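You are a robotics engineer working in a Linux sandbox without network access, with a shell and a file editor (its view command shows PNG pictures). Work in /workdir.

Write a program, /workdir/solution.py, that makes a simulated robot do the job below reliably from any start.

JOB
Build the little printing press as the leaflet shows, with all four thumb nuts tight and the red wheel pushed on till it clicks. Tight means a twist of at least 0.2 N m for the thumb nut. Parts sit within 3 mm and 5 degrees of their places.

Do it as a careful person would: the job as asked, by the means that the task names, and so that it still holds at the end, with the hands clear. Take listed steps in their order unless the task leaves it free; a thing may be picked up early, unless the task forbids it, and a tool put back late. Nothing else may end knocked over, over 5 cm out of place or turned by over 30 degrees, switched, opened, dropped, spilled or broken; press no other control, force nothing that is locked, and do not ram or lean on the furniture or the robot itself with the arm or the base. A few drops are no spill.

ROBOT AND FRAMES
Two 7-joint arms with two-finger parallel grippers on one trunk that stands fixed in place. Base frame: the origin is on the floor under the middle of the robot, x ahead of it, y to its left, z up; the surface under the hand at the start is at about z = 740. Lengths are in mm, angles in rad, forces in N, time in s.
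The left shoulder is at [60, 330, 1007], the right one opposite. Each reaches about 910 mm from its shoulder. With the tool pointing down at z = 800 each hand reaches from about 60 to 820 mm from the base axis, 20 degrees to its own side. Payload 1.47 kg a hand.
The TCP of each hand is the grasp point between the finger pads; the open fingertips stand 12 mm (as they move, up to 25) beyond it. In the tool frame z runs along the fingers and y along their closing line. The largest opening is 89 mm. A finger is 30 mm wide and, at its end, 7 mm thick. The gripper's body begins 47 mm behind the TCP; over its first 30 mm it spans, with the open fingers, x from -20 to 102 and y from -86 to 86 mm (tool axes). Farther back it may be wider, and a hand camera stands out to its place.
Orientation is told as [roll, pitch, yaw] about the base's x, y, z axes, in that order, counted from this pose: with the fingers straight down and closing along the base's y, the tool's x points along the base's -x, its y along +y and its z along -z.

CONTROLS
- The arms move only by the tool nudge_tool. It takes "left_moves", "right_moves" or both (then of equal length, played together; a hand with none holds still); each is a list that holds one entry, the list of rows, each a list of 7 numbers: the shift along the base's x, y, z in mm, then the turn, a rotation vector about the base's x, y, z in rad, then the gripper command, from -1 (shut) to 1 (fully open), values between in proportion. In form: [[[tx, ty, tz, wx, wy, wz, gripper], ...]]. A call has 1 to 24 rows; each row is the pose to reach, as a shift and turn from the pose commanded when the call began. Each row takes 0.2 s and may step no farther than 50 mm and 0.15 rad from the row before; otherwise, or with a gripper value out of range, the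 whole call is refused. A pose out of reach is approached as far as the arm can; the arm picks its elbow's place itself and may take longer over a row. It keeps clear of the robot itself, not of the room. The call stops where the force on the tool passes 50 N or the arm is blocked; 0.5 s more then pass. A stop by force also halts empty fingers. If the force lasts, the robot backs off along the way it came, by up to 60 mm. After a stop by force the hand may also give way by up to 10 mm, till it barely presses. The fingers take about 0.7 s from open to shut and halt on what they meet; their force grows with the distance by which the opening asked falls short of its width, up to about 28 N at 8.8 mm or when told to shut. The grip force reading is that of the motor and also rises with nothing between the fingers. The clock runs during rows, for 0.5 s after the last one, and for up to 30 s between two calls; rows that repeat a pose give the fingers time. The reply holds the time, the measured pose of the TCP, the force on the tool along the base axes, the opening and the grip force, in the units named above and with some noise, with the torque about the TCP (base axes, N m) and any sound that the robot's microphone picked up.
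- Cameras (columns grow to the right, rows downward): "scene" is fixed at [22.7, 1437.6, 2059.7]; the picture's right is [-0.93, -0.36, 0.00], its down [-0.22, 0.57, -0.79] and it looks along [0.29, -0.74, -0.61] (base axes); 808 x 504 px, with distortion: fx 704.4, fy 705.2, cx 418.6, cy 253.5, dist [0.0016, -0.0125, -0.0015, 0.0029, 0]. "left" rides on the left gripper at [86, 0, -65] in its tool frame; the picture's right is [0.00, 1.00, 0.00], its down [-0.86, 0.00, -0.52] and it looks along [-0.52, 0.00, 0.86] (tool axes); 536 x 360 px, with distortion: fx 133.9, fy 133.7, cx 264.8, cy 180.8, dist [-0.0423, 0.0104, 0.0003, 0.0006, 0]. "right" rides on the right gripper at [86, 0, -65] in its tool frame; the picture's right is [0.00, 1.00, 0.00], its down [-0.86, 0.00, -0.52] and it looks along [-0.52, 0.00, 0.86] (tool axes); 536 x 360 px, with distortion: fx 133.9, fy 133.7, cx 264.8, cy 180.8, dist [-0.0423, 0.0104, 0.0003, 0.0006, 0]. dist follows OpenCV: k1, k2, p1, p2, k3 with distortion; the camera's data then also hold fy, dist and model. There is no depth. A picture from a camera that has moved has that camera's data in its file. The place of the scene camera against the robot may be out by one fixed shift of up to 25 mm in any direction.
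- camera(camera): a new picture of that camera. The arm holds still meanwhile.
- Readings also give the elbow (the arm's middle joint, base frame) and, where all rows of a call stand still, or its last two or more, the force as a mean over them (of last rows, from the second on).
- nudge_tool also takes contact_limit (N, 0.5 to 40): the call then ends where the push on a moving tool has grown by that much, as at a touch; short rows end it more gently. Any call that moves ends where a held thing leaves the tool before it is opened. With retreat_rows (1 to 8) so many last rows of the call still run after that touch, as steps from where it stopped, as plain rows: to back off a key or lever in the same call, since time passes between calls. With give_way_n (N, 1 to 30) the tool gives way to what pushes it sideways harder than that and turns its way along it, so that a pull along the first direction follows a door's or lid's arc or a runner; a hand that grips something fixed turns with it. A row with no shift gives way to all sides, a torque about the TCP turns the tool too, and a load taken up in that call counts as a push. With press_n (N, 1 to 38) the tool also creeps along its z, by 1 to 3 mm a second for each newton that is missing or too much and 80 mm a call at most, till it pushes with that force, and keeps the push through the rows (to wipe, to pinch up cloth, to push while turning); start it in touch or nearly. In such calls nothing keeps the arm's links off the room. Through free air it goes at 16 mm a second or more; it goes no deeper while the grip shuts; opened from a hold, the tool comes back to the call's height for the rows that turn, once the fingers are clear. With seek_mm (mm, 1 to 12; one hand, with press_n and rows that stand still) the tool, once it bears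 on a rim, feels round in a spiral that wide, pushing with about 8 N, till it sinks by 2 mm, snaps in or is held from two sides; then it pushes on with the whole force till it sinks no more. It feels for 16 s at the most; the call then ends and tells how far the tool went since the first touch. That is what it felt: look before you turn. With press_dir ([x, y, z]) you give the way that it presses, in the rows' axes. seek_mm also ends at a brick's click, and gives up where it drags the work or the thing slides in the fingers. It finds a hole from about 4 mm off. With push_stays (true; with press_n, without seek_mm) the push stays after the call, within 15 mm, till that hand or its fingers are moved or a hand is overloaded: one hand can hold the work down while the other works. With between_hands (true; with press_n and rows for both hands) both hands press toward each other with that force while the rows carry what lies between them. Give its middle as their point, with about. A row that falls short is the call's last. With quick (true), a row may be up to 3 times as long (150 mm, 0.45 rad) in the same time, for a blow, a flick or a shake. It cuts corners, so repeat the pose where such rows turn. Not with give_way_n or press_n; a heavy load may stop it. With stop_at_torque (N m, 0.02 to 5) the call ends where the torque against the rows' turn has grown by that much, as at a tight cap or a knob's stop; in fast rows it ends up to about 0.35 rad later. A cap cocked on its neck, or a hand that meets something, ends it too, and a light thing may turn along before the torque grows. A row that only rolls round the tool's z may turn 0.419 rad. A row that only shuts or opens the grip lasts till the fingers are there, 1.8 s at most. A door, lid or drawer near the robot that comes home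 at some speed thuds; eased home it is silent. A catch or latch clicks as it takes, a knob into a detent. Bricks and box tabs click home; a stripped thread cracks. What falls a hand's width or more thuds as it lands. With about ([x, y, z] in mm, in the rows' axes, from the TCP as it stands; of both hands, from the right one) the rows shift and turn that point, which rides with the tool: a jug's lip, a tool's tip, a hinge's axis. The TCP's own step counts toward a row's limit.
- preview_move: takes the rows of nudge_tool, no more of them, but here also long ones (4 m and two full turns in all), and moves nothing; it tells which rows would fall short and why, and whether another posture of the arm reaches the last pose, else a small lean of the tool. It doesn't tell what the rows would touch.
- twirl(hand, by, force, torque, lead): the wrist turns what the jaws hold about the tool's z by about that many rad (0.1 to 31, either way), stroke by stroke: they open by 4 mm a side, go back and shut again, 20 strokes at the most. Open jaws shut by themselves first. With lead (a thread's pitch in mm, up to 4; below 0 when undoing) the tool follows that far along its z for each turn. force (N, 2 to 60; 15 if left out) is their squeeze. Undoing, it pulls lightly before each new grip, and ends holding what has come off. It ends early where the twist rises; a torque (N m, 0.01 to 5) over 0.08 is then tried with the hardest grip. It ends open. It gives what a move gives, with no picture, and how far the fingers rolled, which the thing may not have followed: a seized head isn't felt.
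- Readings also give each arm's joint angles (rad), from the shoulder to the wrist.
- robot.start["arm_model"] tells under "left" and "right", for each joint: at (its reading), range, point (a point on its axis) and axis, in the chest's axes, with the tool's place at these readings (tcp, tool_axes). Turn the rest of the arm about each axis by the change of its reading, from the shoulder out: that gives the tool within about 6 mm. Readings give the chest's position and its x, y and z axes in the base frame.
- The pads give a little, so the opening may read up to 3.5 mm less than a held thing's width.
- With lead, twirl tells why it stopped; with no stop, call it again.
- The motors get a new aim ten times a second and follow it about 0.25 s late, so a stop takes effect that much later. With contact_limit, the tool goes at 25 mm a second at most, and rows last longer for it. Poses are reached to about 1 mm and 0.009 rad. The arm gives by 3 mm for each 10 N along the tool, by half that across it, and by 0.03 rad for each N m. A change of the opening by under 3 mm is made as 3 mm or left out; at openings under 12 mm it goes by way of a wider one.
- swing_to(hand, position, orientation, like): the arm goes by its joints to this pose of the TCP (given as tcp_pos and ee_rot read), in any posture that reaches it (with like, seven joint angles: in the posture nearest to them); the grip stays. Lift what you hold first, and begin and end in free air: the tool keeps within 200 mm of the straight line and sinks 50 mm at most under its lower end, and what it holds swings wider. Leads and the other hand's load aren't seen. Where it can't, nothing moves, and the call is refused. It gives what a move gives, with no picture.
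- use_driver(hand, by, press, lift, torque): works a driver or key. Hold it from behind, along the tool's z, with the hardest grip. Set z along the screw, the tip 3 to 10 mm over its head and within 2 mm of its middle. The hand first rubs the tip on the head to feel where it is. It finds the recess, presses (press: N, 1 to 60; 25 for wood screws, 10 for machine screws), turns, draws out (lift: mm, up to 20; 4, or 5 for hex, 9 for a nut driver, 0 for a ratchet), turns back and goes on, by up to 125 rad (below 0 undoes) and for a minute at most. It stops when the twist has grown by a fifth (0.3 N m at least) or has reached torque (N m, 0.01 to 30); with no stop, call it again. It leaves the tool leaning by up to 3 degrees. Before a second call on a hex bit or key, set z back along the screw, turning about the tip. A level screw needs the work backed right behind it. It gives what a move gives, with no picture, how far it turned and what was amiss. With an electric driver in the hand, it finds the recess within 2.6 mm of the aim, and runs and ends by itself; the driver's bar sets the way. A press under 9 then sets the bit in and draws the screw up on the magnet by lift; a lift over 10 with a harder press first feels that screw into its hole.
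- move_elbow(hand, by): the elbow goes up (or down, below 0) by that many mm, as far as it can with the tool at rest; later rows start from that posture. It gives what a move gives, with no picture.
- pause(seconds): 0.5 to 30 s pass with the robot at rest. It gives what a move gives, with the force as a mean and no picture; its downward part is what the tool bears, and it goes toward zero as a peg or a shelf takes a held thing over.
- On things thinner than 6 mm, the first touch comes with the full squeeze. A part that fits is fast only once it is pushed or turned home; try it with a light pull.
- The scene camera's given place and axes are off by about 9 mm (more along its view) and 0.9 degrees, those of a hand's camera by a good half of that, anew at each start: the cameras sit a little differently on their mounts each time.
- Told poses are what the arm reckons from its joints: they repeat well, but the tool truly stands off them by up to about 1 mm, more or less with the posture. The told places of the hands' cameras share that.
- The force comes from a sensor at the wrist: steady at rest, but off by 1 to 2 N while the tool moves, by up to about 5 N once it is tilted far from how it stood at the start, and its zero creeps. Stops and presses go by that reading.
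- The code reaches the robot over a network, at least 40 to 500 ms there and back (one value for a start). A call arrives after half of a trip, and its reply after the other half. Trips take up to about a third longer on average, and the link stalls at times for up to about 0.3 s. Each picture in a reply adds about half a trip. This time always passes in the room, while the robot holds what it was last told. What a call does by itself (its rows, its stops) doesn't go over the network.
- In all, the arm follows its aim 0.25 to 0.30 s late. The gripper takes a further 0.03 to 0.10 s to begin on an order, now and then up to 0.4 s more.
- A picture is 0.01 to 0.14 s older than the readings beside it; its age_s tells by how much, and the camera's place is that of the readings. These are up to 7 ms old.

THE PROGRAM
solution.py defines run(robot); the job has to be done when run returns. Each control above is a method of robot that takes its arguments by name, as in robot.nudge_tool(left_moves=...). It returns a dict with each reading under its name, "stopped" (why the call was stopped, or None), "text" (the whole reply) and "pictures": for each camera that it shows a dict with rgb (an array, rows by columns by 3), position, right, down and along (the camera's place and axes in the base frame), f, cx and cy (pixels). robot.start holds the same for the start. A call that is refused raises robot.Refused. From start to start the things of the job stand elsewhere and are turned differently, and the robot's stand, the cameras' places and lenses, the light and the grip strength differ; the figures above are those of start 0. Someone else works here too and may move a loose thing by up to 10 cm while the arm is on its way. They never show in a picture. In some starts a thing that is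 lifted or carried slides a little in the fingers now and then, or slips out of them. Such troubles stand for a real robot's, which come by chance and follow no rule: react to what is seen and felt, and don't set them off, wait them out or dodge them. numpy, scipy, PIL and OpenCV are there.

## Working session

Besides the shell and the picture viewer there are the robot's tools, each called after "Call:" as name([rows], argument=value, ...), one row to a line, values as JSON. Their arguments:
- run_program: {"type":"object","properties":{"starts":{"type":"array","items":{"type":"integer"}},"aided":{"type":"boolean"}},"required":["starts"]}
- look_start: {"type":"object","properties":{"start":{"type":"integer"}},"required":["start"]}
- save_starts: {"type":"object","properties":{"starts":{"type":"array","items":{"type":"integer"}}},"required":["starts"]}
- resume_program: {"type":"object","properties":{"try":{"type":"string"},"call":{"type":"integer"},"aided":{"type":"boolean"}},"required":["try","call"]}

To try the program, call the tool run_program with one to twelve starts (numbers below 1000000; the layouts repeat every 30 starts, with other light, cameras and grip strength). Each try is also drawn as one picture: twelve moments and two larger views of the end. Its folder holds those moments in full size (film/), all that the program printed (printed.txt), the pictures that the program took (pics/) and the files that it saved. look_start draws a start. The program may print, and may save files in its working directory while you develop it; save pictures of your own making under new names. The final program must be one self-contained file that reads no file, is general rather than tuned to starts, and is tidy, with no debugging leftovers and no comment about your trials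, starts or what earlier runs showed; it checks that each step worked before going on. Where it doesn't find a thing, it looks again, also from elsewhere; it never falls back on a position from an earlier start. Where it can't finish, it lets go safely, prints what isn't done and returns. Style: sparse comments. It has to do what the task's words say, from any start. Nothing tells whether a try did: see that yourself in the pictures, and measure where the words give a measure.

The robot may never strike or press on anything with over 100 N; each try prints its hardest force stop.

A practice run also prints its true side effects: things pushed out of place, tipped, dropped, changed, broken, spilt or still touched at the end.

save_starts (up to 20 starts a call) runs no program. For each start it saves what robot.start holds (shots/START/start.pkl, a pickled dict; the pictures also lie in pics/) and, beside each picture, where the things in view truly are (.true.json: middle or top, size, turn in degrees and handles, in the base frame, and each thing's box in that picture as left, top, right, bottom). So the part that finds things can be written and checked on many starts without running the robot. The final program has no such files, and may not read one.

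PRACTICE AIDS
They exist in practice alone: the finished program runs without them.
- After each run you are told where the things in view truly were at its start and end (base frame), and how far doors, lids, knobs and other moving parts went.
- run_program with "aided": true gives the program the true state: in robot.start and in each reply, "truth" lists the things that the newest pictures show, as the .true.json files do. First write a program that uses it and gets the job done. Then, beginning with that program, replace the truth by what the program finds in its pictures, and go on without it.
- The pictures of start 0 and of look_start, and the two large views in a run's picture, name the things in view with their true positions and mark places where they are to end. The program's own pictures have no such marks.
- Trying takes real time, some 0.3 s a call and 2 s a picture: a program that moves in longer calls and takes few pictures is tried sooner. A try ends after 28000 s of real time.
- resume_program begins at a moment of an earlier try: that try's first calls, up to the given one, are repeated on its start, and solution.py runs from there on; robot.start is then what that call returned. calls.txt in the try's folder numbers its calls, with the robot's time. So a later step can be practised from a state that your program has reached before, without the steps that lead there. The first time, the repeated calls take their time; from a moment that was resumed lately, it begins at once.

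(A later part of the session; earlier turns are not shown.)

```bash
cd /workdir/dev; cat src/c_parts.py src/e_eye.py
```

```text
# ---------------------------------------------------------------- the gripper and the kit

def fingertip(gap):
    return np.sqrt(55 ** 2 - (gap / 2 - 9) ** 2) - 29.9


@functools.lru_cache(None)
def gripper(gap):
    g, t = gap / 2, fingertip(gap)
    pieces = [prism([(-20, -47), (30, -47), (38, -90), (38, -170), (-38, -170), (-38, -104)], 1, -50, 50, "hand"),
              box((-55, -30), (-18, 18), (-113, -79), "hand"),
              rod(48, 2, -280, -165, "hand", sides=8)]
    swing = np.arcsin((g - 9) / 55)
    joint, elbow = (vec(35 + r * np.sin(swing + a), r * np.cos(swing + a) - 89) for r, a in ((55, 0), (50, 0.42)))
    links = [(g + 5, t - 44), joint + (1, 7), elbow + (3, 7), elbow + (7.5, 1), elbow + (7, -5), (45, -100), (14, -76)]
    links = cv2.convexHull(np.float32(links))[:, 0]
    finger = np.array([(g, t), (g + 7, t), (g + 17, t - 30), (g + 18, t - 44), (g, t - 44)])
    for s in (-1, 1):
        pieces += [prism(finger * (s, 1), 0, -15.3, 15.3, "hand"), prism(links * (s, 1), 0, -15, 15, "hand"),
                   box((-7, 7), (s * g, s * (g + 13.5)), (t - 30, t - 6.6), "hand")]
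    camera = [box((76, 110), (-16, 16), (-98, -55), "hand"),
              prism([(30, -110), (80, -78), (92, -95), (30, -130)], 1, -14, 14, "hand")]
    return Solid(pieces + camera, 4.0), Solid(pieces[:1] + pieces[3:], 50.0)


def frame_pieces():
    half = [[(10.4, 50), (54, 50), (54, 128), (13.4, 128), (10.4, 123)],
            [(53, 50), (75.6, 50), (75.6, 84), (72.6, 88), (53, 88)],
            [(74, 50), (86, 50), (86, 69), (74, 69)],
            [(84.4, 50), (104, 50), (104, 88), (87.4, 88), (84.4, 84)]]
    pieces = [box((-72, 72), (-125, 125), (0, 39), "wood")]
    for x in (-60, 60):
        pieces.append(box((x - 6, x + 6), (-104, 104), (38, 51), "green"))
        for s in (-1, 1):
            pieces += [prism(np.array(o) * (s, 1), 0, x - 6, x + 6, "green") for o in half]
            pieces.append(rod(3, 2, 127, 151, "steel", (x, s * 42), 12))
    return pieces


def bearing_pieces(floor, leg, stuff):
    """An H in plan; `leg` is the outline of one side of its U, without the flanges' outer edge."""
    half, top = leg[0][0], leg[-1][1]
    pieces = [box((-9.4, 9.4), (-half, half), floor, stuff)]
    for s in (-1, 1):
        pieces.append(prism(np.array(leg + [(10, top), (10, 0)]) * (s, 1), 0, -6.4, 6.4, stuff))
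        for x in ((-9.4, -6.4), (6.4, 9.4)):
            pieces.append(prism(np.array(leg + [(15, top), (15, 0)]) * (s, 1), 0, *x, stuff))
    return pieces


def roller_pieces(radius, length, stuff, thick, end=-70.5):
    return [rod(thick, 0, end, 70.5, "steel", sides=12), rod(radius, 0, -length, length, stuff, sides=32)]


def wheel_pieces():
    a = np.arange(31) * np.pi / 15
    u = np.c_[np.cos(a), np.sin(a)]
    pieces = [rod(11.5, 0, -9, 11.5, "red"), rod(9.3, 0, -11, -8, "cap", sides=16)]
    return pieces + [prism([p * 43, p * 52, q * 52, q * 43], 0, -5.6, 5.6, "red") for p, q in zip(u, u[1:])]


FRAME = Solid(frame_pieces())
BACKDROP = Solid([prism([(-6, 0), (190, 0), (190, 340), (86, 340)], 1, -295, 205, "paper"),
                  box((55, 245), (-720, -460), (0, 120), "tins"), box((-15, 145), (440, 620), (0, 20), "paper")], 12.0)
RACK = Solid([box((-41, 41), (-45, 45), (0, 11), "wood")], 5.0)
BED_REST = Solid([box((-66, 66), (-50, 50), (0, 16), "wood")], 5.0)
WHEEL_REST = Solid([box((-23, 23), (-46, 46), (0, 30), "wood")], 5.0)


ALL_ROUND = range(-180, 180, 5)
ROUGH = 2.0


class Kind:
    """How a sort of part looks, lies, may be pinched and goes into the frame.

    It comes to its seat against `way`, from `rise` off; it may be let go up to `drop` before it gets there,
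    and is then still `short` of home. `play` holds the one or two axes along which it may have to be felt in."""

    def __init__(self, name, pieces, stuff, seats, rise, play, pinches, spin=None, flips=True, way=EZ, drop=2, short=0,
                 rest=None, shelf=0, tips=(), knob=None):
        self.name, self.solid, self.stuff, self.seats, self.rise = name, Solid(pieces), stuff, seats, rise
        self.spin, self.flips, self.way, self.drop, self.short, self.knob = spin, flips, way, drop, short, knob
        self.rest, self.shelf, self.lies = rest, shelf, np.array([rot(np.radians(tip)) for tip in [(0, 0, 0), *tips]])
        self.width = min((self.solid.high - self.solid.low)[:2])
        spins = [np.eye(3)] if spin is None else [rot(spin * a) for a in np.radians(range(0, 360, 6))]
        self.turns = np.array([pose(R=rot(EZ * a) @ R) for a in (0, np.pi)[:1 + flips] for R in spins])
        if len(play) == 1:
            self.rub = np.interp(np.arange(20), (0, 5, 15, 19), (0, 1, -1, 0))[:, None] * play[0]
        else:
            share = np.sqrt(np.arange(44) / 43)[:, None]
            self.rub = share * (np.cos(19 * share) * play[0] + np.sin(19 * share) * play[1])
        self.holds, self.widths, self.penalties = map(np.array, zip(*itertools.chain(*pinches)))

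    @functools.lru_cache(None)
    def fits(self, g):
        """Whether the part clears the hand in this grasp, but for the pads."""
        G, hand = self.holds[g], gripper(round(self.widths[g] + 4))[0]
        return min(hand.distance(apply(inv(G), self.solid.probes), 1), self.solid.distance(apply(G, hand.probes), 1)) > 0.1

    def lying(self, R, shelf=0):
        return pose(vec(0, 0, TABLE + shelf - (self.solid.corners @ R[2]).min()) - R @ self.solid.middle * (1, 1, 0), R)

    def like(self, T, other):
        """Of the poses that look the same as T, the nearest to the other."""
        return max(T @ self.turns, key=lambda M: np.sum(M[:3, :3] * other[:3, :3]))

    def toppled(self, T):
        """T turned the shortest way into one in which the part can lie."""
        ups = (self.lies @ self.turns[:, None, :3, :3])[..., 2, :].reshape(-1, 3)
        up = T[:3, :3] @ ups[(ups @ T[2, :3]).argmax()]
        return nudged(T, np.r_[0, 0, 0, unit(np.cross(up, EZ)) * np.arccos(min(up[2], 1))], self.solid.middle)


def pinch(centre, close, width, sinks, angles=range(-60, 61, 5), aside=0, corners=(), penalty=0):
    """Grasps that close on a part along `close`, lean about that line and sink past `centre`.

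    Leaning fingers may also stand aside by one of `corners`, so that their low corner is at the part."""
    for angle, (rank, sink), corner in itertools.product(np.radians(angles), enumerate(sinks), (0, *corners)):
        z = rot(close * angle) @ (EX if close[2] else -EZ)
        x = np.cross(close, z)
        if not corner or 0.1 < abs(x[2]) < 0.85:
            tcp = centre + (aside - corner * np.sign(x[2] * z[2])) * x + (sink - fingertip(width)) * z
            for sign in (1, -1):
                yield pose(tcp, np.c_[sign * x, sign * close, z]), width, penalty + 0.05 * rank + 0.03 * corner


def level(degrees):
    return rot(EZ * np.radians(degrees)) @ EX


def bearing_pinches(z):
    return [pinch((0, 0, z), EX, 18.7, (4, 2, 0, -2, -4), ALL_ROUND),
            pinch((0, 0, z), EY, 30, (6, 4, 1), ALL_ROUND, corners=[9], penalty=0.5)] \
        + [pinch((0, 0, z), level(a), 34.5, (4, 1), corners=[5], penalty=ROUGH) for a in (44, 58, 72, 108, 122, 136)]


def roller(name, radius, pieces, stuff, seats, rise, flips=True, more=()):
    pinches = [pinch((0, 0, 0), EY, 2 * radius, (0.3 * radius + 0.8, 0.25 * radius), corners=[8]), *more]
    return Kind(name, pieces, stuff, seats, rise, [EX], pinches, EX, flips, rest=RACK, shelf=8)


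TIPPED = [(0, 90, 0), (90, 0, 0), (180, 0, 0)]
BRONZE = Kind("bronze bearing", bearing_pieces((0, 7.7), [(5.1, 0), (5.1, 16.3), (8.2, 20)], "bronze"), "bronze",
              [(60, 0, 51), (-60, 0, 51)], 83, [EX], bearing_pinches(10), drop=66, tips=TIPPED)
DRIVE = roller("drive roller", 18, roller_pieces(18, 49.5, "steel", 5, -99) + [rod(9, 0, -79, -73, "steel", sides=12)],
               "steel", [(0, 0, 64)], 86, flips=False)
GUIDE = roller("guide roller", 9, roller_pieces(9, 52.3, "orange", 4), "orange", [(0, 80, 73), (0, -80, 73)], 28,
               more=[pinch((44, 0, 0), EY, 18, (7, 4), range(30, 61, 5), corners=[10], penalty=2 * ROUGH)])
BED = Kind("bed", [box((-53, 53), (-110, 110), (0, 6), "brown")]
           + [box((-40, 40), (y - 5.7, y + 5.7), (6, 22), "steel") for y in (-104, 104)], "brown",
           [(0, 0, 82)], 78, [EX], [pinch((0, 104, 14), EY, 12, (5.5, 3.5, 1.5, -1))], rest=BED_REST, shelf=16)
TOP = roller("top roller", 20, roller_pieces(20, 49.5, "rubber", 4.6), "rubber", [(0, 0, 108)], 45)
WHITE = Kind("white bearing", bearing_pieces((13.2, 26), [(5.6, 0), (5.6, 26)], "white"), "white",
             [(60, 0, 100), (-60, 0, 100)], 34, [EX], bearing_pinches(18), drop=22, tips=TIPPED, knob=(0, 0, 26))
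BRIDGE = Kind("bridge", [box((-10, 10), (-54, 54), (0, 8), "black"), rod(6.6, 2, 7, 25.7, "steel", sides=16)]
              + [rod(4.1, 2, 7, 8.02, "hole", (0, y), 12) for y in (-42, 42)], "black",
              [(60, 0, 128), (-60, 0, 128)], 29, [EX, EY],
              [pinch((0, 0, 4), EX, 20, (1, 0, -1), ALL_ROUND, corners=[10]), pinch((0, 0, 17), EY, 13.4, (6, 3), penalty=0.7),
               pinch((0, 0, 20), EY, 13.4, (3, 1.5, 0), corners=[-3, -5], penalty=ROUGH),
               pinch((0, 26, 4), EZ, 8, (8, 5), ALL_ROUND, penalty=2 * ROUGH)]
              + [pinch((0, 0, 17), level(a), 13.4, (5, 2), corners=[8], penalty=ROUGH) for a in range(0, 180, 15)],
              drop=8, tips=[(0, 90, 0), (0, 101, 0), (159, 0, 0)])
NUT = Kind("thumb nut", [rod(12.3, 2, 5, 15, "yellow"), rod(7.5, 2, 0, 6, "yellow"), rod(3.1, 2, -0.02, 15.02, "hole", sides=12)],
           "yellow", [(x, y, 136) for x in (60, -60) for y in (42, -42)], 15, [EX, EY],
           [pinch((0, 0, 10), EY, 24.8, (7, 5, 3, 1), ALL_ROUND, corners=[8, 13])], EZ, False, short=6, tips=[(0, 44, 0), (0, 90, 0), (180, 0, 0)])
WHEEL = Kind("wheel", wheel_pieces(), "red", [(-90, 0, 64)], 24, [EY, EZ],
             [pinch((-4, 0, -0.7), EY, 22.6, (0,), range(-80, -24, 5), 15),
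              pinch((-4, 0, -0.7), EY, 22.6, (0,), range(-20, -9, 5), 15, penalty=0.6),
              pinch((4, 0, -0.7), EY, 22.6, (0,), range(25, 81, 5), -15, penalty=ROUGH),
              pinch((0, 0, 47.5), EX, 11.2, (7, 4), range(-20, 21, 5), penalty=0.5)], EX, False, -EX, drop=8, short=3,
             rest=WHEEL_REST, shelf=6, tips=[(0, a, 0) for a in (90, -90, 66, -66)], knob=(-11, 0, 0))
KINDS = (BRONZE, DRIVE, GUIDE, BED, TOP, WHITE, BRIDGE, NUT, WHEEL)
BOLD_FIRST = (WHEEL, BED, TOP, GUIDE, DRIVE, BRIDGE, WHITE, NUT, BRONZE)


class Thing:
    def __init__(self, kind, T):
        self.kind, self.solid, self.T = kind, kind.solid, T
        self.seat = self.hold = self.width = self.origin = None

    @property
    def middle(self):
        return apply(self.T, self.solid.middle)


# ---------------------------------------------------------------- seeing

def table_grid(step, z=TABLE, x=(280, 880), y=(-700, 500)):
    return np.stack(np.meshgrid(np.arange(*x, step), np.arange(*y, step), [z], indexing="ij"), -1)[:, :, 0]


def paint(image, points, value):
    cv2.fillConvexPoly(image, cv2.convexHull(np.round(points * 8).astype(np.int32)), value, cv2.LINE_8, 3)


def screened(eye, P, solids):
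    """Which of these points lie behind these solids."""
    hidden, rays, ranges = np.zeros(len(P), bool), unit(P - eye), np.linalg.norm(P - eye, axis=1)
    for S, T in solids:
        offset = apply(T, S.middle) - eye
        near = ~hidden & (np.linalg.norm(np.cross(rays, offset), axis=1) < S.radius) & (ranges > np.linalg.norm(offset) - S.radius)
        if near.any():
            hidden[near] = S.cast(apply(inv(T), eye), rays[near] @ T[:3, :3])[0] < ranges[near] - 1.0
    return hidden


def showing(thing, tool, others):
    """The share of a part that the hand's camera would see from this tool pose."""
    P = apply(thing.T, thing.solid.probes[::len(thing.solid.probes) // 25])
    return 1 - screened(apply(tool, CAMERA), P, others).mean()


class View:
    """One picture of a hand camera."""

    def __init__(self, picture, arm):
        self.arm, self.tool, self.gap = arm, arm.T, arm.gap
        u, _, v = np.linalg.svd(np.array([picture["right"], picture["down"], picture["along"]], float).T)
        self.told = pose(picture["position"], u @ v)
        self.focal = vec(picture["f"], picture.get("fy", picture["f"]))
        self.centre = vec(picture["cx"], picture["cy"])
        self.lens = np.array(picture.get("dist", np.zeros(5)), float)
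        self.rgb = np.asarray(picture["rgb"][:int(self.centre[1] + 0.74 * self.focal[1])], np.float32) / 255
        self.linear = self.rgb ** 2.2
        self.size = vec(*self.rgb.shape[1::-1])
        self.fingers = (gripper(round(self.gap))[1], self.tool)

    @property
    def T(self):
        return self.told @ self.arm.mount

    def project(self, Q):
        """Pixels of points that are given in the camera's frame."""
        k1, k2, p1, p2, k3 = self.lens
        z = np.maximum(Q[..., 2], 1.0)
        x, y = Q[..., 0] / z, Q[..., 1] / z
        r2 = np.minimum(x * x + y * y, 6.5)
        f = 1 + r2 * (k1 + r2 * (k2 + r2 * k3))
        return np.stack([x * f + 2 * p1 * x * y + p2 * (r2 + 2 * x * x),
                         y * f + p1 * (r2 + 2 * y * y) + 2 * p2 * x * y], -1) * self.focal + self.centre

    def pixels(self, P):
        return self.project(apply(inv(self.T), P))

    def inside(self, uv, border=5):
        return np.all((uv > border) & (uv < self.size - border), -1)

    def density(self, P):
        """Pixels per square millimetre at these points, as the camera faces them; nil outside the picture."""
        Q = apply(inv(self.T), P)
        return self.inside(self.project(Q)) * self.focal.prod() / np.sum(Q ** 2, -1)

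    def odds(self):
        """For each stuff, the log odds that a pixel shows it."""
        q = np.log(cv2.GaussianBlur(self.rgb, (0, 0), 0.6) + 0.02)
        tone = np.dstack([q[..., 0] - q[..., 1], q[..., 2] - q[..., 1], q[..., 1]])
        uv = self.pixels(table_grid(12.0)).reshape(-1, 2)
        samples = self.sample(tone, uv[None, self.inside(uv)])[0]
        table = np.median(samples[np.argsort(np.abs(samples[:, :2] - PINE) @ (2, 1))[:int(0.7 * len(samples))]], 0)
        tone -= table
        bare = np.exp(-np.sum((tone / np.float32([0.07, 0.2, 1])) ** 2, 2, keepdims=True))
        small = cv2.resize(np.dstack([tone * bare, bare]), None, fx=0.25, fy=0.25, interpolation=cv2.INTER_AREA)
        small = cv2.GaussianBlur(small, (0, 0), 2.5) + 0.05 * cv2.GaussianBlur(small, (0, 0), 10)
        around = cv2.resize(small[..., :3] / (small[..., 3:] + 1e-3), tone.shape[1::-1])
        layer = np.tanh(np.dstack([tone - around, around + np.float32([0, 0, table[2] + 0.7])]) @ TONES[:-1] + TONES[-1])
        p = {stuff: np.exp(layer @ np.float32(w[:-1]) + w[-1]) for stuff, w in STUFFS.items()}
        total = sum(p.values())
        odds = {stuff: np.clip(np.log(a / (0.6 * p["table"] + 0.04 * (total - a) + 1e-9)), -3, 3) for stuff, a in p.items()}
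        return {**odds, "cap": -odds["red"]}

    def uncovered(self, solids):
        """A mask of the pixels that neither the gripper nor these solids fill."""
        mask = np.ones(self.rgb.shape[:2], np.float32)
        for S, T in [self.fingers, *solids]:
            for rings, _ in S.pieces:
                Q = apply(inv(self.T) @ T, rings.reshape(-1, 3))
                a, b = Q[Q[:, 2] > 5, None], Q[Q[:, 2] <= 5]
                if len(a):
                    cuts = a + (b - a) * (a[..., 2:] - 5) / (a[..., 2:] - b[:, 2:])
                    paint(mask, self.project(np.vstack([a[:, 0], cuts.reshape(-1, 3)])), 0)
        return mask

    def hidden(self, P, others):
        return screened(self.T[:3, 3], P, [self.fingers, *others])

    def edges(self, S, M, others, most=350):
        """The clean visible edges of S at pose M in the camera's frame: points, pixels, outward normals, stuffs."""
        eye = inv(M)[:3, 3]
        facing = np.einsum("nij,nj->ni", S.flanks, S.points - eye) < 0
        sharp = np.sum(S.flanks[:, 0] * S.flanks[:, 1], 1) < 0.8
        Q = apply(M, S.points)
        i = np.nonzero(((facing[:, 0] != facing[:, 1]) | facing[:, 0] & sharp) & self.inside(self.project(Q)))[0]
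        i = i[::max(1, len(i) // (3 * most), int(0.5 * np.linalg.norm(eye - S.middle) / self.focal[0]))]
        ranges = np.linalg.norm(Q[i], axis=1)
        across = np.cross(unit(S.points[i] - eye), S.tangents[i])
        keep = (S.cast(eye, unit(S.points[i] - eye))[0] > ranges - 0.4) & (np.linalg.norm(across, axis=1) > 0.25)
        P, along, across = S.points[i][keep], S.tangents[i][keep], unit(across[keep])
        uv = self.project(apply(M, P))
        normal = unit(self.project(apply(M, P + 0.1 * along)) - uv)[:, ::-1] * (-1, 1)
        pixel = across * (0.1 / np.sum((self.project(apply(M, P + 0.1 * across)) - uv) * normal, 1))[:, None]
        a, b, c, d = (S.cast(eye, unit(P + pixel * s - eye)) for s in (-1.5, -0.05, 0.05, 1.5))

        def same(p, q):
            smooth = (np.sum(p[2] * q[2], 1) > 0.75) & (np.abs(np.minimum(p[0], 1e4) - np.minimum(q[0], 1e4)) < 15)
            return (S.stuff[p[1]] == S.stuff[q[1]]) & ((p[1] < 0) | smooth)

        outline = S.stuff[b[1]] != S.stuff[c[1]]
        plain = (S.stuff[a[1]] == S.stuff[b[1]]) & (S.stuff[c[1]] == S.stuff[d[1]])
        keep = np.where(outline, plain, ~same(b, c) & same(a, b) & same(c, d))
        for s in (-2, 2):
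            keep[keep] = ~self.hidden(apply(self.T @ M, (P + pixel * s)[keep]), others)
        flip = b[0] > c[0]
        normal[flip] *= -1
        stuff = S.stuff[np.where(flip, c[1], b[1])]
        keep &= stuff != "wood"
        return P[keep], uv[keep], normal[keep], stuff[keep], outline[keep]

    def sample(self, image, uv, border=cv2.BORDER_REPLICATE):
        uv = uv.astype(np.float32)
        return cv2.remap(image, uv[..., 0], uv[..., 1], cv2.INTER_LINEAR, borderMode=border)

    def steps(self, uv, normal, stuff, outline, reach):
        """Offset and strength of the likeliest colour step along each normal; an outline has its stuff within."""
        s = np.arange(-reach - 1, reach + 1.01, 0.25)
        line = uv[:, None] + s[:, None] * normal[:, None]
        profile = sum(self.sample(self.linear, line + k * normal[:, None, ::-1] * (-1, 1)) for k in (-1, 0, 1)) / 3
        ahead, behind, s = profile[:, 6:], profile[:, :-6], s[3:-3]
        slope = np.linalg.norm(ahead - behind, axis=2)
        contrast = np.linalg.norm(np.log((ahead + 0.015) / (behind + 0.015)), axis=2)
        peak = (slope[:, 1:-1] >= slope[:, 2:]) & (slope[:, 1:-1] > slope[:, :-2])
        fitting = np.full(contrast.shape, 0.6 if reach <= 4 else 0.0)
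        for name in STUFFS.keys() & set(stuff[outline]):
            i = outline & (stuff == name)
            within, beyond = (self.sample(self.odds[name], line[i, 3:-3] + d * normal[i, None]) for d in (-1.3, 1.3))
            fitting[i] = np.clip(0.45 + 0.1 * within + 0.15 * (within - beyond), 0.1, 1)
        merit = peak * (np.minimum(contrast, 1) * fitting * np.exp(-(s / reach) ** 2))[:, 1:-1]
        row, j = np.arange(len(uv)), merit.argmax(1) + 1
        left, top, right = slope[row, j - 1], slope[row, j], slope[row, j + 1]
        offset = s[j] + np.clip(0.125 * (left - right) / np.minimum(left - 2 * top + right, -1e-9), -0.25, 0.25)
        return offset, np.clip(contrast[row, j] / 0.4, 0, 1) ** 2 * fitting[row, j] * (merit.max(1) > 0)


def align(S, views, place, sigma, reaches, others=()):
    """Fits parameters so that the edges of S at place(x, k), in camera k's frame, lie on those in the pictures.

    Also tells what share of the outline was met, and the parameters' remaining spread."""
    sigma = np.array(sigma, float)
    x, support, H = np.zeros(len(sigma)), 0.0, np.eye(len(sigma))
    for reach in reaches:
        found = []
        for k, view in enumerate(views):
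            P, uv, normal, stuff, outline = view.edges(S, place(x * sigma, k), others)
            if len(P):
                offset, weight = view.steps(uv, normal, stuff, outline, reach)
                found.append((k, P, uv + normal * offset[:, None], normal, weight, outline))
        if not found:
            return x * sigma, 0.0, sigma

        def misses(y):
            return np.concatenate([np.sum((views[k].project(apply(place(y * sigma, k), P)) - uv) * n, 1)
                                   for k, P, uv, n, _, _ in found])

        weight, outline = (np.concatenate([f[j] for f in found]) for j in (4, 5))
        miss = misses(x)
        J = np.array([misses(x + 1e-3 * e) - miss for e in np.eye(len(x))]).T * 1e3
        step = np.zeros(len(x))
        for scale in reach * np.linspace(0.6, 0.25, 6):
            w = weight / (1 + ((miss + J @ step) / max(scale, 0.5)) ** 2) ** 2 / (0.25 * reach) ** 2 / 3
            H = J.T @ (J * w[:, None]) + np.eye(len(x))
            step = -np.linalg.solve(H, J.T @ (w * miss) + x)
        x = x + step
        support = float(np.sum(weight * np.exp(-((miss + J @ step) / 0.8) ** 2)) / (np.where(outline, 1, 0.6).sum() + 3))
    return x * sigma, support, np.sqrt(np.diag(np.linalg.inv(H))) * sigma


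def settle(S, T, views, sigma, reaches=(3, 2, 1.5, 1.5), others=()):
    cameras = [inv(view.T) for view in views]
    d, support, spread_ = align(S, views, lambda x, k: cameras[k] @ nudged(T, x, S.middle), sigma, reaches, others)
    return nudged(T, d, S.middle), support, spread_


def calibrate(views, F, reaches):
    """Finds the frame's pose together with the camera's true place on its hand."""
    arm = views[0].arm
    cameras = [view.T for view in views]
    sigma = [6, 6, 0.3, 0.001, 0.001, 0.03] + [4, 4, 5, 0.01, 0.01, 0.01] + [0.3, 0.3, 0.3, 1e-3, 1e-3, 1e-3] * len(views)

    def place(x, k):
        return inv(cameras[k] @ twist(x[6:12]) @ twist(x[12 + 6 * k:18 + 6 * k])) @ F @ twist(x[:6])

    x, support, _ = align(FRAME, views, place, sigma, reaches)
    arm.mount = arm.mount @ twist(x[6:12])
    return F @ twist(x[:6]), support
```

```bash
cd /workdir/dev; cat xlog.py summ.py; ls /workdir; ls /workdir/*026* -d 2>/dev/null; ls /workdir/tries 2>/dev/null | tail -12
```

```text
import pickle, time, traceback
np.set_printoptions(suppress=True,linewidth=200,precision=2)
NAMES={'bronze bearing':'bronze bearing','drive roller':'drive roller','orange guide roller':'guide roller','brown press bed':'bed','dark top roller':'top roller','white bearing':'white bearing','black bridge':'bridge','thumb nut':'thumb nut','red hand wheel':'wheel'}
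LOGF=open('log.txt','a'); X=dict(calls=0,rig=None,depth=0,tag='')
def log(*a):
    r=X['rig']; print(f"{X['calls']:4d} {r.reading['time_s'] if r else 0:6.0f} "+'  '*X['depth']+' '.join(str(x) for x in a),file=LOGF,flush=True)
def dd(A,B): return np.r_[A[:3,3]-B[:3,3],np.degrees(rotvec(A[:3,:3]@B[:3,:3].T))].round(1)
def true_err(thing,T=None):
    c=[t for t in X['rig'].reading.get('truth',[]) if NAMES.get(t['name'])==thing.kind.name]
    if not c: return ''
    T=thing.T if T is None else T
    P=apply(T,thing.solid.corners); m=(P.min(0)+P.max(0))/2 if thing.kind is not DRIVE else apply(T,thing.solid.middle)
    t=min(c,key=lambda t:np.linalg.norm(t['centre']-m)); return f"truth-est {(t['centre']-m).round(1)}"
def show(a):
    if isinstance(a,Thing): return f"{a.kind.name}@{a.middle.round()}"
    if isinstance(a,Kind): return a.name
    if isinstance(a,Arm): return a.hand
    if isinstance(a,np.ndarray) and a.shape==(2,): return str(a.round())
    if isinstance(a,Plan):
        lean=lambda T:np.degrees(stance(T)[3:]).round()
        return f"<{a.arm.hand} {show(a.thing)} w{a.width} gap{a.gap:.0f} d{a.drop:.0f} {lean(a.thing.T@a.turn@a.hold)}->{lean(a.goal@a.hold)}>"
    if isinstance(a,(int,float,str)): return str(round(a,2) if isinstance(a,float) else a)
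    return ''
def wrapm(cls,name,after=None,quiet=False):
    f=getattr(cls,name)
    def g(self,*a,**k):
        if name=='search' and not any(map(self.missing,a[0])): return True
        if not quiet: log(name,*filter(None,map(show,a))); X['depth']+=1
        old=X['tag']; X['tag']=name if not quiet else old
        try:
            r=f(self,*a,**k)
            if after: after(self,r,*a)
            return r
        except (Trouble,Stuck) as e:
            if not getattr(e,'told',0): log('!!',type(e).__name__,e); e.told=1
            raise
        finally:
            X['tag']=old
            if not quiet: X['depth']-=1
    setattr(cls,name,g)
_call=Rig.call
def call(self,name,**k):
    X['rig']=self; X['calls']+=1
    r=_call(self,name,**k)
    st=r.get('stopped')
    if st and not('contact_limit' in k or 'stop_at_torque' in k) or 'out of reach' in r['text'] or r.get('heard'):
        log('..',name,'stop=',st,'heard=',r.get('heard'),'REACH' if 'out of reach' in r['text'] else '',[(a.hand,a.T[:3,3].round(),a.force.round()) for a in self.arms if a is self.busy])
    if name=='swing_to': log('swing',k['hand'])
    return r
Rig.call=call
_look=Rig.look
def look(self,arm):
    v=_look(self,arm); d=dict(self.reading); d.update(mount=arm.mount,depth=self.depth,F=self.F,things=[(t.kind.name,t.T,t.seat) for t in self.things],load=(arm.load.kind.name,arm.load.hold,arm.load.width) if arm.load else None)
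    d['index']=self.loose(arm.load.kind).index(arm.load) if arm.load and arm.load.seat is None else 0
    d['pictures']={arm.hand:d['pictures'][arm.hand]}
    pickle.dump(d,open(f"shot_{X['calls']:04d}_{arm.hand}_{X['tag']}.pkl",'wb')); return v
Rig.look=look
def save_state(self):
    pickle.dump(dict(reading={k:v for k,v in self.reading.items() if k!='pictures'},F=self.F,depth=self.depth,mounts=[a.mount for a in self.arms],asked=[a.asked for a in self.arms],busy=self.busy and self.busy.hand,things=[(t.kind.name,t.T,t.seat) for t in self.things],rests=[([k.name for k in KINDS if k.rest is S][0],T) for S,T in self.rests],slots=[(k.name,T) for k,T in self.slots],open=[(k.name,s) for k,s in self.open],model=self.robot.start['arm_model'] if 'arm_model' in self.robot.start else None),open(f"state_{X['calls']:04d}.pkl",'wb'))
_persist=Builder.persist
def persist(self,step,*a):
    if self.F is not None and not any(arm.load for arm in self.arms): save_state(self)
    return _persist(self,step,*a)
Builder.persist=persist
wrapm(Rig,'survey',lambda s,r:log('F',s.F[:3,3],round(np.degrees(heading(s.F)),2),s.depth,len(s.things),'things',[k.name for k in KINDS if len(s.loose(k))<len(k.seats)]))
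wrapm(Rig,'search',lambda s,r,*a:log('searched',r)); wrapm(Rig,'forget')
def lie(t): return round(float(np.degrees(np.arccos(np.clip(t.T[2,2],-1,1)))))
wrapm(Rig,'search_near',lambda s,r,p:log('near',p.round(),[f"{show(t)} lie{lie(t)} {true_err(t)}" for t in s.things if t.seat is None and np.linalg.norm(t.middle[:2]-p)<120],'missing',[k.name for k in KINDS if s.missing(k)]))
wrapm(Builder,'slide',lambda s,r,t,*a:log('slid',dd(t.T,s.F)[:3],true_err(t))); wrapm(Builder,'rake'); wrapm(Builder,'put_back'); wrapm(Builder,'confirm',None,True); wrapm(Builder,'make_room')
wrapm(Builder,'mount'); wrapm(Builder,'shift'); wrapm(Builder,'set_down'); wrapm(Builder,'set_in'); wrapm(Builder,'centre_bed',lambda s,r:log('bed',dd(s.seated(BED,0).T,s.seat_pose(BED,0)),true_err(s.seated(BED,0))))
wrapm(Builder,'take',lambda s,r,p,*a:log('held gap',p.arm.gap,true_err(p.thing)))
wrapm(Builder,'push_home',lambda s,r,t:log('pushed'))
wrapm(Builder,'tighten',lambda s,r,t:log('tight'))
wrapm(Builder,'plan_stroke',lambda s,r,t:log('stroke',r[0].hand,len(r[1]),np.degrees(stance(r[1][0])[3:]).round()),True)
wrapm(Builder,'plan_push',lambda s,r,t,p:log('push',r[0].hand,np.degrees(stance(r[1])[3:]).round()),True)
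wrapm(Builder,'gauge',lambda s,r,t,*a:log('gauge',r[0].round(1),round(r[1],2),np.round(r[2],1),true_err(t)),True)
wrapm(Builder,'recover',None,True)
_sl=Builder.sight_load
def sight_load(self,arm,view):
    h=arm.load.hold; r=_sl(self,arm,view); log('load',round(r,2),dd(arm.load.hold,h),true_err(arm.load)); return r
Builder.sight_load=sight_load
wrapm(Builder,'sight_frame',lambda s,r,v:log('frame',dd(r,s.F)[:3]),True)
_sg=Builder.sight_loose
def sight_loose(self,thing,view,*a):
    T=thing.T; _sg(self,thing,view,*a); log('examine',round(max(X['find'][-2:]),2),dd(thing.T,T),true_err(thing))
Builder.sight_loose=sight_loose
_fi=Find.__init__
def fi(self,*a,**k):
    _fi(self,*a,**k); X['find']=X.get('find',[])[-3:]+[self.mark]
Find.__init__=fi
_creep=Arm.creep
def creep(self,*goals,limit=4):
    goal=goals[-1]; f=self.force; r=_creep(self,*goals,limit=limit); log('creep',dd(self.T,goal)[:3],(self.force-f).round(1),'STOP' if self.rig.reading['stopped'] else ''); return r
Arm.creep=creep
_run=run
def run(robot):
    t0=time.process_time()
    try: _run(robot)
    except Exception: log(traceback.format_exc()); raise
    log('end; cpu',round(time.process_time()-t0))
import sys,glob,re
import numpy as np
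def nums(t): return [float(x) for x in re.findall(r'-?\d+\.?\d*',t)]
for pat in sys.argv[1:]:
  for run in sorted(glob.glob(f'/workdir/runs/{pat}*')):
    L=open(run+'/log.txt').read().splitlines(); print('==',run.split('/')[-1],L[-1][:60]); ctx=''; stops=0; t0=0; tt=[]
    for l in L:
        if not re.match(r'\s*\d+\s+\d+ ',l): print('   ',l[:150]); continue
        n,t,rest=l.split(None,2); w=rest.split()[0]; say=None
        if w in('mount','push_home','tighten','centre_bed','end;'):
            if stops>3: print(f'  {n} {ctx}: {stops} stops')
            stops=0; ctx=rest.split('@')[0]
        if w=='tighten': t0=int(n)
        if w=='tight': tt.append(int(n)-t0)
        if w=='creep' and 'STOP' in rest: stops+=1
        if w in('!!','..','search','forget','shift','rake','bed','F','near','put_back','make_room','slid') and not(w=='..' and 'snap' in rest): say=rest
        if w=='..' and 'snap' in rest: say='snap'
        if w=='examine' and (nums(rest)[0]<0.12 or max(map(abs,nums(rest)[1:4]))>3): say=rest
        if w=='load':
            v=nums(rest)
            if v[0]<0.35 or max(map(abs,v[1:4]))>2.2 or max(map(abs,v[4:7]))>2.5 or len(v)>7 and max(map(abs,v[7:10]))>1.8: say=rest
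        if w=='gauge':
            v=nums(rest)
            if max(map(abs,v[:3]))>3 and 'white' not in ctx or v[3]+0.1*v[4]<0.3 or len(v)>5 and max(map(abs,v[5:8]))>2.4 and 'white' not in ctx: say=rest
        if say: print(f'  {n} {ctx}: {say[:150]}')
    print('  tighten calls',tt)
dev
pics
runs
shots
solution.py
start0
```

```bash
cd /workdir/runs; ls -d 026*; grep -nE "near|forget|search|!!|mount|shift|rake" 026*79*/log.txt | cut -c1-220 | tail -70
```

```text
026_start63
026_start65
026_start68
026_start70
026_start74
026_start79
026_start81
026_start85
206: 370    748     !! Trouble the white bearing lies otherwise
212: 378    767 mount white bearing 1
216: 384    780     forget white bearing@[ 895. -277.  756.]
217: 384    780     !! Trouble the white bearing was missed
218: 384    780 search_near [ 895. -277.]
219: 391    793   near [ 895. -277.] ['white bearing@[ 891. -285.  746.] lie9 truth-est [-130.6  234.8  106.8]'] missing []
225: 399    816 mount white bearing 1
230: 407    830     forget white bearing@[ 892. -283.  746.]
231: 407    830     !! Trouble the white bearing was missed
232: 407    830 search_near [ 892. -283.]
234: 416    847   near [ 892. -283.] ['white bearing@[ 891. -283.  759.] lie174 truth-est [-131.2  232.9   94.4]'] missing []
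240: 424    870 mount white bearing 1
241: 424    870   shift
245: 431    885       forget white bearing@[ 891. -283.  758.]
246: 431    885       !! Trouble the white bearing was missed
247: 431    885 search_near [ 891. -283.]
248: 438    899   near [ 891. -283.] ['white bearing@[ 896. -284.  755.] lie93 truth-est [-136.   233.8   97.7]'] missing []
254: 446    922 mount white bearing 1
257: 449    927     !! Trouble the white bearing lies otherwise
263: 457    947 mount white bearing 1
266: 460    952     !! Trouble the white bearing lies otherwise
272: 468    972 mount white bearing 1
276: 474    984     forget white bearing@[ 898. -278.  755.]
277: 474    984     !! Trouble the white bearing was missed
278: 474    984 search_near [ 898. -278.]
279: 481    998   near [ 898. -278.] ['white bearing@[ 899. -275.  756.] lie93 truth-est [-138.9  224.7   97.5]'] missing []
285: 489   1021 mount white bearing 1
289: 495   1033     forget white bearing@[ 900. -274.  755.]
290: 495   1033     !! Trouble the white bearing was missed
291: 495   1033 search_near [ 900. -274.]
292: 502   1047   near [ 900. -274.] ['white bearing@[ 902. -360.  755.] lie167 truth-est [-142.1  310.3   97.5]'] missing []
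298: 510   1070 mount white bearing 1
299: 510   1070   shift
301: 510   1070   forget white bearing@[ 902. -360.  755.]
302: 510   1070   !! Trouble no white bearing can be taken
303: 510   1070 search_near [ 902. -360.]
304: 517   1083   forget white bearing@[ 897. -134.  757.]
305: 517   1083   near [ 902. -360.] [] missing ['white bearing']
306: 517   1083 search_near [ 897. -134.]
307: 523   1097   near [ 897. -134.] ['white bearing@[896. -32. 754.] lie82 truth-est [-136.2  -18.2   98.7]'] missing []
313: 531   1119 mount white bearing 1
314: 531   1119   shift
316: 531   1119     shift
324: 547   1160   shift
326: 547   1160   rake white bearing@[896. -32. 754.]
327: 547   1160   forget white bearing@[896. -32. 754.]
328: 547   1160   !! Trouble no white bearing can be taken
329: 547   1160 search_near [896. -32.]
330: 554   1174   near [896. -32.] ['white bearing@[887. -57. 755.] lie11 truth-est [-127.3    6.7   98.2]'] missing []
336: 563   1203 mount white bearing 1
337: 563   1203   shift
339: 563   1203   rake white bearing@[887. -57. 755.]
340: 563   1203   forget white bearing@[887. -57. 755.]
341: 563   1203   !! Trouble no white bearing can be taken
342: 563   1203 search_near [887. -57.]
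343: 570   1216   near [887. -57.] ['white bearing@[ 889. -120.  753.] lie11 truth-est [-129.2   69.8  100. ]'] missing []
349: 578   1238 mount white bearing 1
350: 578   1238   shift
352: 578   1238   rake white bearing@[ 889. -120.  753.]
353: 578   1238   forget white bearing@[ 889. -120.  753.]
354: 578   1238   !! Trouble no white bearing can be taken
355: 578   1238 search_near [ 889. -120.]
356: 585   1251   near [ 889. -120.] ['white bearing@[896. -95. 749.] lie90 truth-est [-136.2   45.1  103.6]'] missing []
362: 593   1273 mount white bearing 1
363: 593   1273   shift
365: 593   1273   rake white bearing@[896. -95. 749.]
366: 593   1273   forget white bearing@[896. -95. 749.]
367: 593   1273   !! Trouble no white bearing can be taken
368: 593   1273 search_near [896. -95.]
369: 600   1286   near [896. -95.] ['white bearing@[ 891. -118.  755.] lie90 truth-est [-131.   68.   98.]'] missing []
```

```bash
cd /workdir/dev; cat dv.py t_mark.py t_w.py t_drop.py; ls /workdir/runs | wc -l; ls /workdir/runs/*/shot_*search_near* | wc -l; df -h /workdir | tail -1
```

```text
import sys,glob,pickle,time,json
for f in sorted(glob.glob('/workdir/dev/src/*.py')): exec(compile(open(f).read(),f,'exec'))
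from shots import sheet,gam
np.set_printoptions(suppress=True,linewidth=200,precision=2)
class FakeRig: pass
def dataset(run):
    rig=FakeRig(); arms={}; views=[]; truth={}
    for f in sorted(glob.glob(f'/workdir/runs/{run}/shot_*.pkl')):
        d=pickle.load(open(f,'rb')); rig.reading=d; h=list(d['pictures'])[0]
        if h not in arms: arms[h]=Arm(rig,h)
        v=View(d['pictures'][h],arms[h]); v.name=f.split('shot_')[1][:-4]; views.append(v)
        for t in d.get('truth',[]): truth[(t['name'],tuple(t['centre']))]=t
    return arms,views,list(truth.values())
def overlay(v,items,size=500,pad=8,others=()):
    E=[v.edges(S,inv(v.T)@T,others) for S,T in items]; uv=np.vstack([e[1] for e in E]); o=np.concatenate([e[4] for e in E])
    if not len(uv): return np.zeros((10,10,3),np.uint8)
    x0,y0=np.maximum(uv.min(0)-pad,0).astype(int); x1,y1=(uv.max(0)+pad).astype(int)
    sub=(v.rgb[y0:y1,x0:x1]*255).astype(np.uint8); z=size/max(sub.shape[:2])
    im=gam(cv2.resize(sub,None,fx=z,fy=z,interpolation=cv2.INTER_CUBIC))
    for p,a in zip(uv,o): cv2.circle(im,tuple(np.round(((p-[x0,y0]+.5)*z-.5)*16).astype(int).tolist()),14,(255,0,0) if a else (0,255,255),-1,cv2.LINE_AA,4)
    return im[::-1,::-1].copy()
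NAMES={'bronze bearing':'bronze bearing','drive roller':'drive roller','orange guide roller':'guide roller','brown press bed':'bed','dark top roller':'top roller','white bearing':'white bearing','black bridge':'bridge','thumb nut':'thumb nut','red hand wheel':'wheel'}
KIND={k.name:k for k in KINDS}; SOL={k.name:k.solid for k in KINDS}; LEAFLET=BACKDROP
def true_pose(t):
    k=NAMES[t['name']]; S=SOL[k]; R=rot(EZ*np.radians(t['yaw']+90))
    return k,pose(np.array(t['centre'])-R@S.middle,R)
def crop(v,c,size,n=520,g=0.7,items=(),others=()):
    eye=v.T[:3,3]; d=unit(np.array(c,float)-eye); ex=-v.T[:3,0]; ex=unit(ex-d*(ex@d)); ey=np.cross(d,ex)
    a=np.linspace(-size/2,size/2,n); P=np.array(c)+a[None,:,None]*ex+a[:,None,None]*ey
    uv=v.project(apply(inv(v.T),P)).astype(np.float32)
    im=gam((np.clip(cv2.remap(v.rgb,uv[...,0],uv[...,1],cv2.INTER_CUBIC),0,1)*255).astype(np.uint8),g)
    for S,T in items:
        e=v.edges(S,inv(v.T)@T,others); r=apply(T,e[0])-eye; r=r/(r@d)[:,None]*np.linalg.norm(np.array(c)-eye)
        for p,o in zip(np.c_[r@ex,r@ey]/size*(n-1)+(n-1)/2,e[4]): cv2.circle(im,tuple(np.round(p*16).astype(int).tolist()),14,(255,0,0) if o else (0,255,255),-1,cv2.LINE_AA,4)
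    return im
def shot(f):
    f=glob.glob(f if f.startswith('/') else f'/workdir/runs/{f}*')[0]
    d=pickle.load(open(f,'rb')); rig=FakeRig(); rig.reading=d; h=list(d['pictures'])[0]; a=Arm(rig,h); a.mount=d['mount']
    v=View(d['pictures'][h],a); v.d=d; v.name=f.split('shot_')[1][:-4]; return v
def scene(f):
    """A Builder as it stood at a saved shot, and the view."""
    f=glob.glob(f'/workdir/runs/{f}*')[0]; d=pickle.load(open(f,'rb'))
    bot=FakeRig(); bot.start=d; bot.Refused=KeyError; B=Builder(bot); B.depth=d.get('depth',210); B.F=d['F']; h=list(d['pictures'])[0]
    for n,T,seat in d['things']: t=Thing(KIND[n],T); t.seat=seat; B.things.append(t)
    a=B.arms[HANDS.index(h)]; a.mount=d['mount']
    if d.get('load'):
        n,hold,w=d['load']; c=B.loose(KIND[n]); a.load=t=c[d.get('index',0)]; t.hold,t.width=hold,w
    v=View(d['pictures'][h],a); v.d=d; return B,a,v
def state(f,reading=None):
    d=pickle.load(open(sorted(glob.glob(f'/workdir/runs/{f}*'))[0],'rb')); bot=FakeRig(); bot.start=d.get('reading',reading); bot.Refused=KeyError; B=Builder(bot); B.depth=d.get('depth',210); B.F=d['F']
    for n,T,seat in d['things']: t=Thing(KIND[n],T); t.seat=seat; B.things.append(t)
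    B.rests=[(KIND[n].rest,T) for n,T in d['rests']]; B.slots=[(KIND[n],T) for n,T in d['slots']]; B.open=[(KIND[n],s) for n,s in d['open']]
    for a,m,g in zip(B.arms,d['mounts'],d['asked']): a.mount=m; a.asked=g
    B.busy=d['busy'] and B.arms[HANDS.index(d['busy'])]
    return B
from t_w import *
import os
for run in sorted(glob.glob('/workdir/runs/02[26]_*'))[int(sys.argv[1])::2]:
    run=os.path.basename(run); f=sorted(glob.glob(f'/workdir/runs/{run}/state_*'))[0]; n=int(f[-8:-4]); B=state(f'{run}/state_{n:04d}')
    V=views_of(run,0,n,[a.mount for a in B.arms]); B.depth=find_leaflet(B.F,V); B.things=[]; out=[]
    truth={tuple(t['centre']):NAMES.get(t['name']) for v in V for t in v.d['truth']}
    for kind in BOLD_FIRST:
        fs=discover(kind,len(kind.seats)+1,V,B.solids(),B.area(B.F[:2,3],690),False)
        ok=[any(n==kind.name and np.linalg.norm(np.array(c)-apply(x.T,kind.solid.middle))<12 for c,n in truth.items()) for x in fs]
        for x,o in zip(fs,ok):
            if o: B.things.append(Thing(kind,x.T))
        out.append(kind.name[:3]+' '+('%.2f'%min(x.mark for x,o in zip(fs,ok) if o) if any(ok) else '-')+('!'*(len(kind.seats)-sum(ok)))+''.join(' F%.2f'%x.mark for x,o in zip(fs,ok) if not o))
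    print(run[4:],' | '.join(out),flush=True)
from dv import *
def views_of(run,lo,hi,mounts):
    V=[]
    for f in sorted(glob.glob(f'/workdir/runs/{run}/shot_*.pkl')):
        n=int(f.split('shot_')[1][:4])
        if lo<=n<=hi:
            v=shot(f); v.arm.mount=mounts[HANDS.index(v.arm.hand)]; V.append(v)
    return V
if __name__=='__main__':
    B=state('026_start79/state_0029'); V=views_of('026_start79',0,29,[a.mount for a in B.arms])
    others=[(FRAME,B.F),(BACKDROP,B.F)]+[(t.solid,t.T) for t in B.things if t.kind in BOLD_FIRST[:6]]
    masks={v:v.uncovered(others) for v in V}
    for p in itertools.islice(peaks('white',B.area(B.F[:2,3],690)+13*EZ,20,V,masks.values()),8):
        f=identify(WHITE,p,V,masks,others,False)
        print(p,f.T[:3,3].round(),'sup %.2f col %.2f px %d mark %.2f bare %.2f'%(f.support,f.colour,f.pixels,f.mark,bareness(WHITE.solid,f.T,f.views,others)),round(BACKDROP.distances(apply(inv(B.F),p[None]))[0]))
    ims=[]
    for c in ((872,-204,753),(550,-488,753)):
        for v in sorted(V,key=lambda v:-v.density(np.array([c],float))[0])[:2]: ims.append(crop(v,c,220,330))
    cv2.imwrite('/workdir/pics/a.png',np.hstack(ims)[...,::-1])
from dv import *
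import re
ims=[]
for run in sys.argv[1:]:
    L=open(f'/workdir/runs/{run}/log.txt').read(); known=[]
    for m in re.finditer(r'(\d+) +\d+ drop (.*) \[(.*)\] h',L):
        n,kind,p=int(m[1]),KIND[m[2]],np.array(m[3].split(),float)
        fs=[f for f in sorted(glob.glob(f'/workdir/runs/{run}/shot_*')) if int(f.split('shot_')[1][:4])>n][:3]; fs=[f for f in fs if 'drop' in f]
        if not fs: continue
        B,a,_=scene(fs[0].split('runs/')[1]); views=[shot(f) for f in fs]; t0=time.time()
        others=B.solids()+known; grid=table_grid(3.0,TABLE,p[1],250,min(p[0]+250,B.F[0,3]+290))
        r=discover(kind,1,views,others,grid,True)
        if r:
            f=r[0]; c=apply(f.T,kind.solid.middle); known.append((kind.solid,f.T))
            print(len(ims),run[4:],kind.name,len(views),(c-p).round(),'up',f.T[2,:3].round(2),'sup %.2f col %.1f mark %.2f'%(f.support,f.colour,f.mark),round(time.time()-t0,1),'s')
            im=crop(f.views[0],c,kind.solid.radius*3,180,0.6,[(kind.solid,f.T)],others)
        else:
            print(len(ims),run[4:],kind.name,len(views),'NONE'); im=crop(views[0],p,300,180,0.6)
        cv2.putText(im,str(len(ims)),(2,14),0,0.5,(0,0,255),2); ims.append(im)
sheet(ims,7,'/workdir/pics/%s.png'%('a' if 'start33' in sys.argv[1] else 'b'))
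54
150
/dev/vda        252G  3.9G   78G   5% /
```

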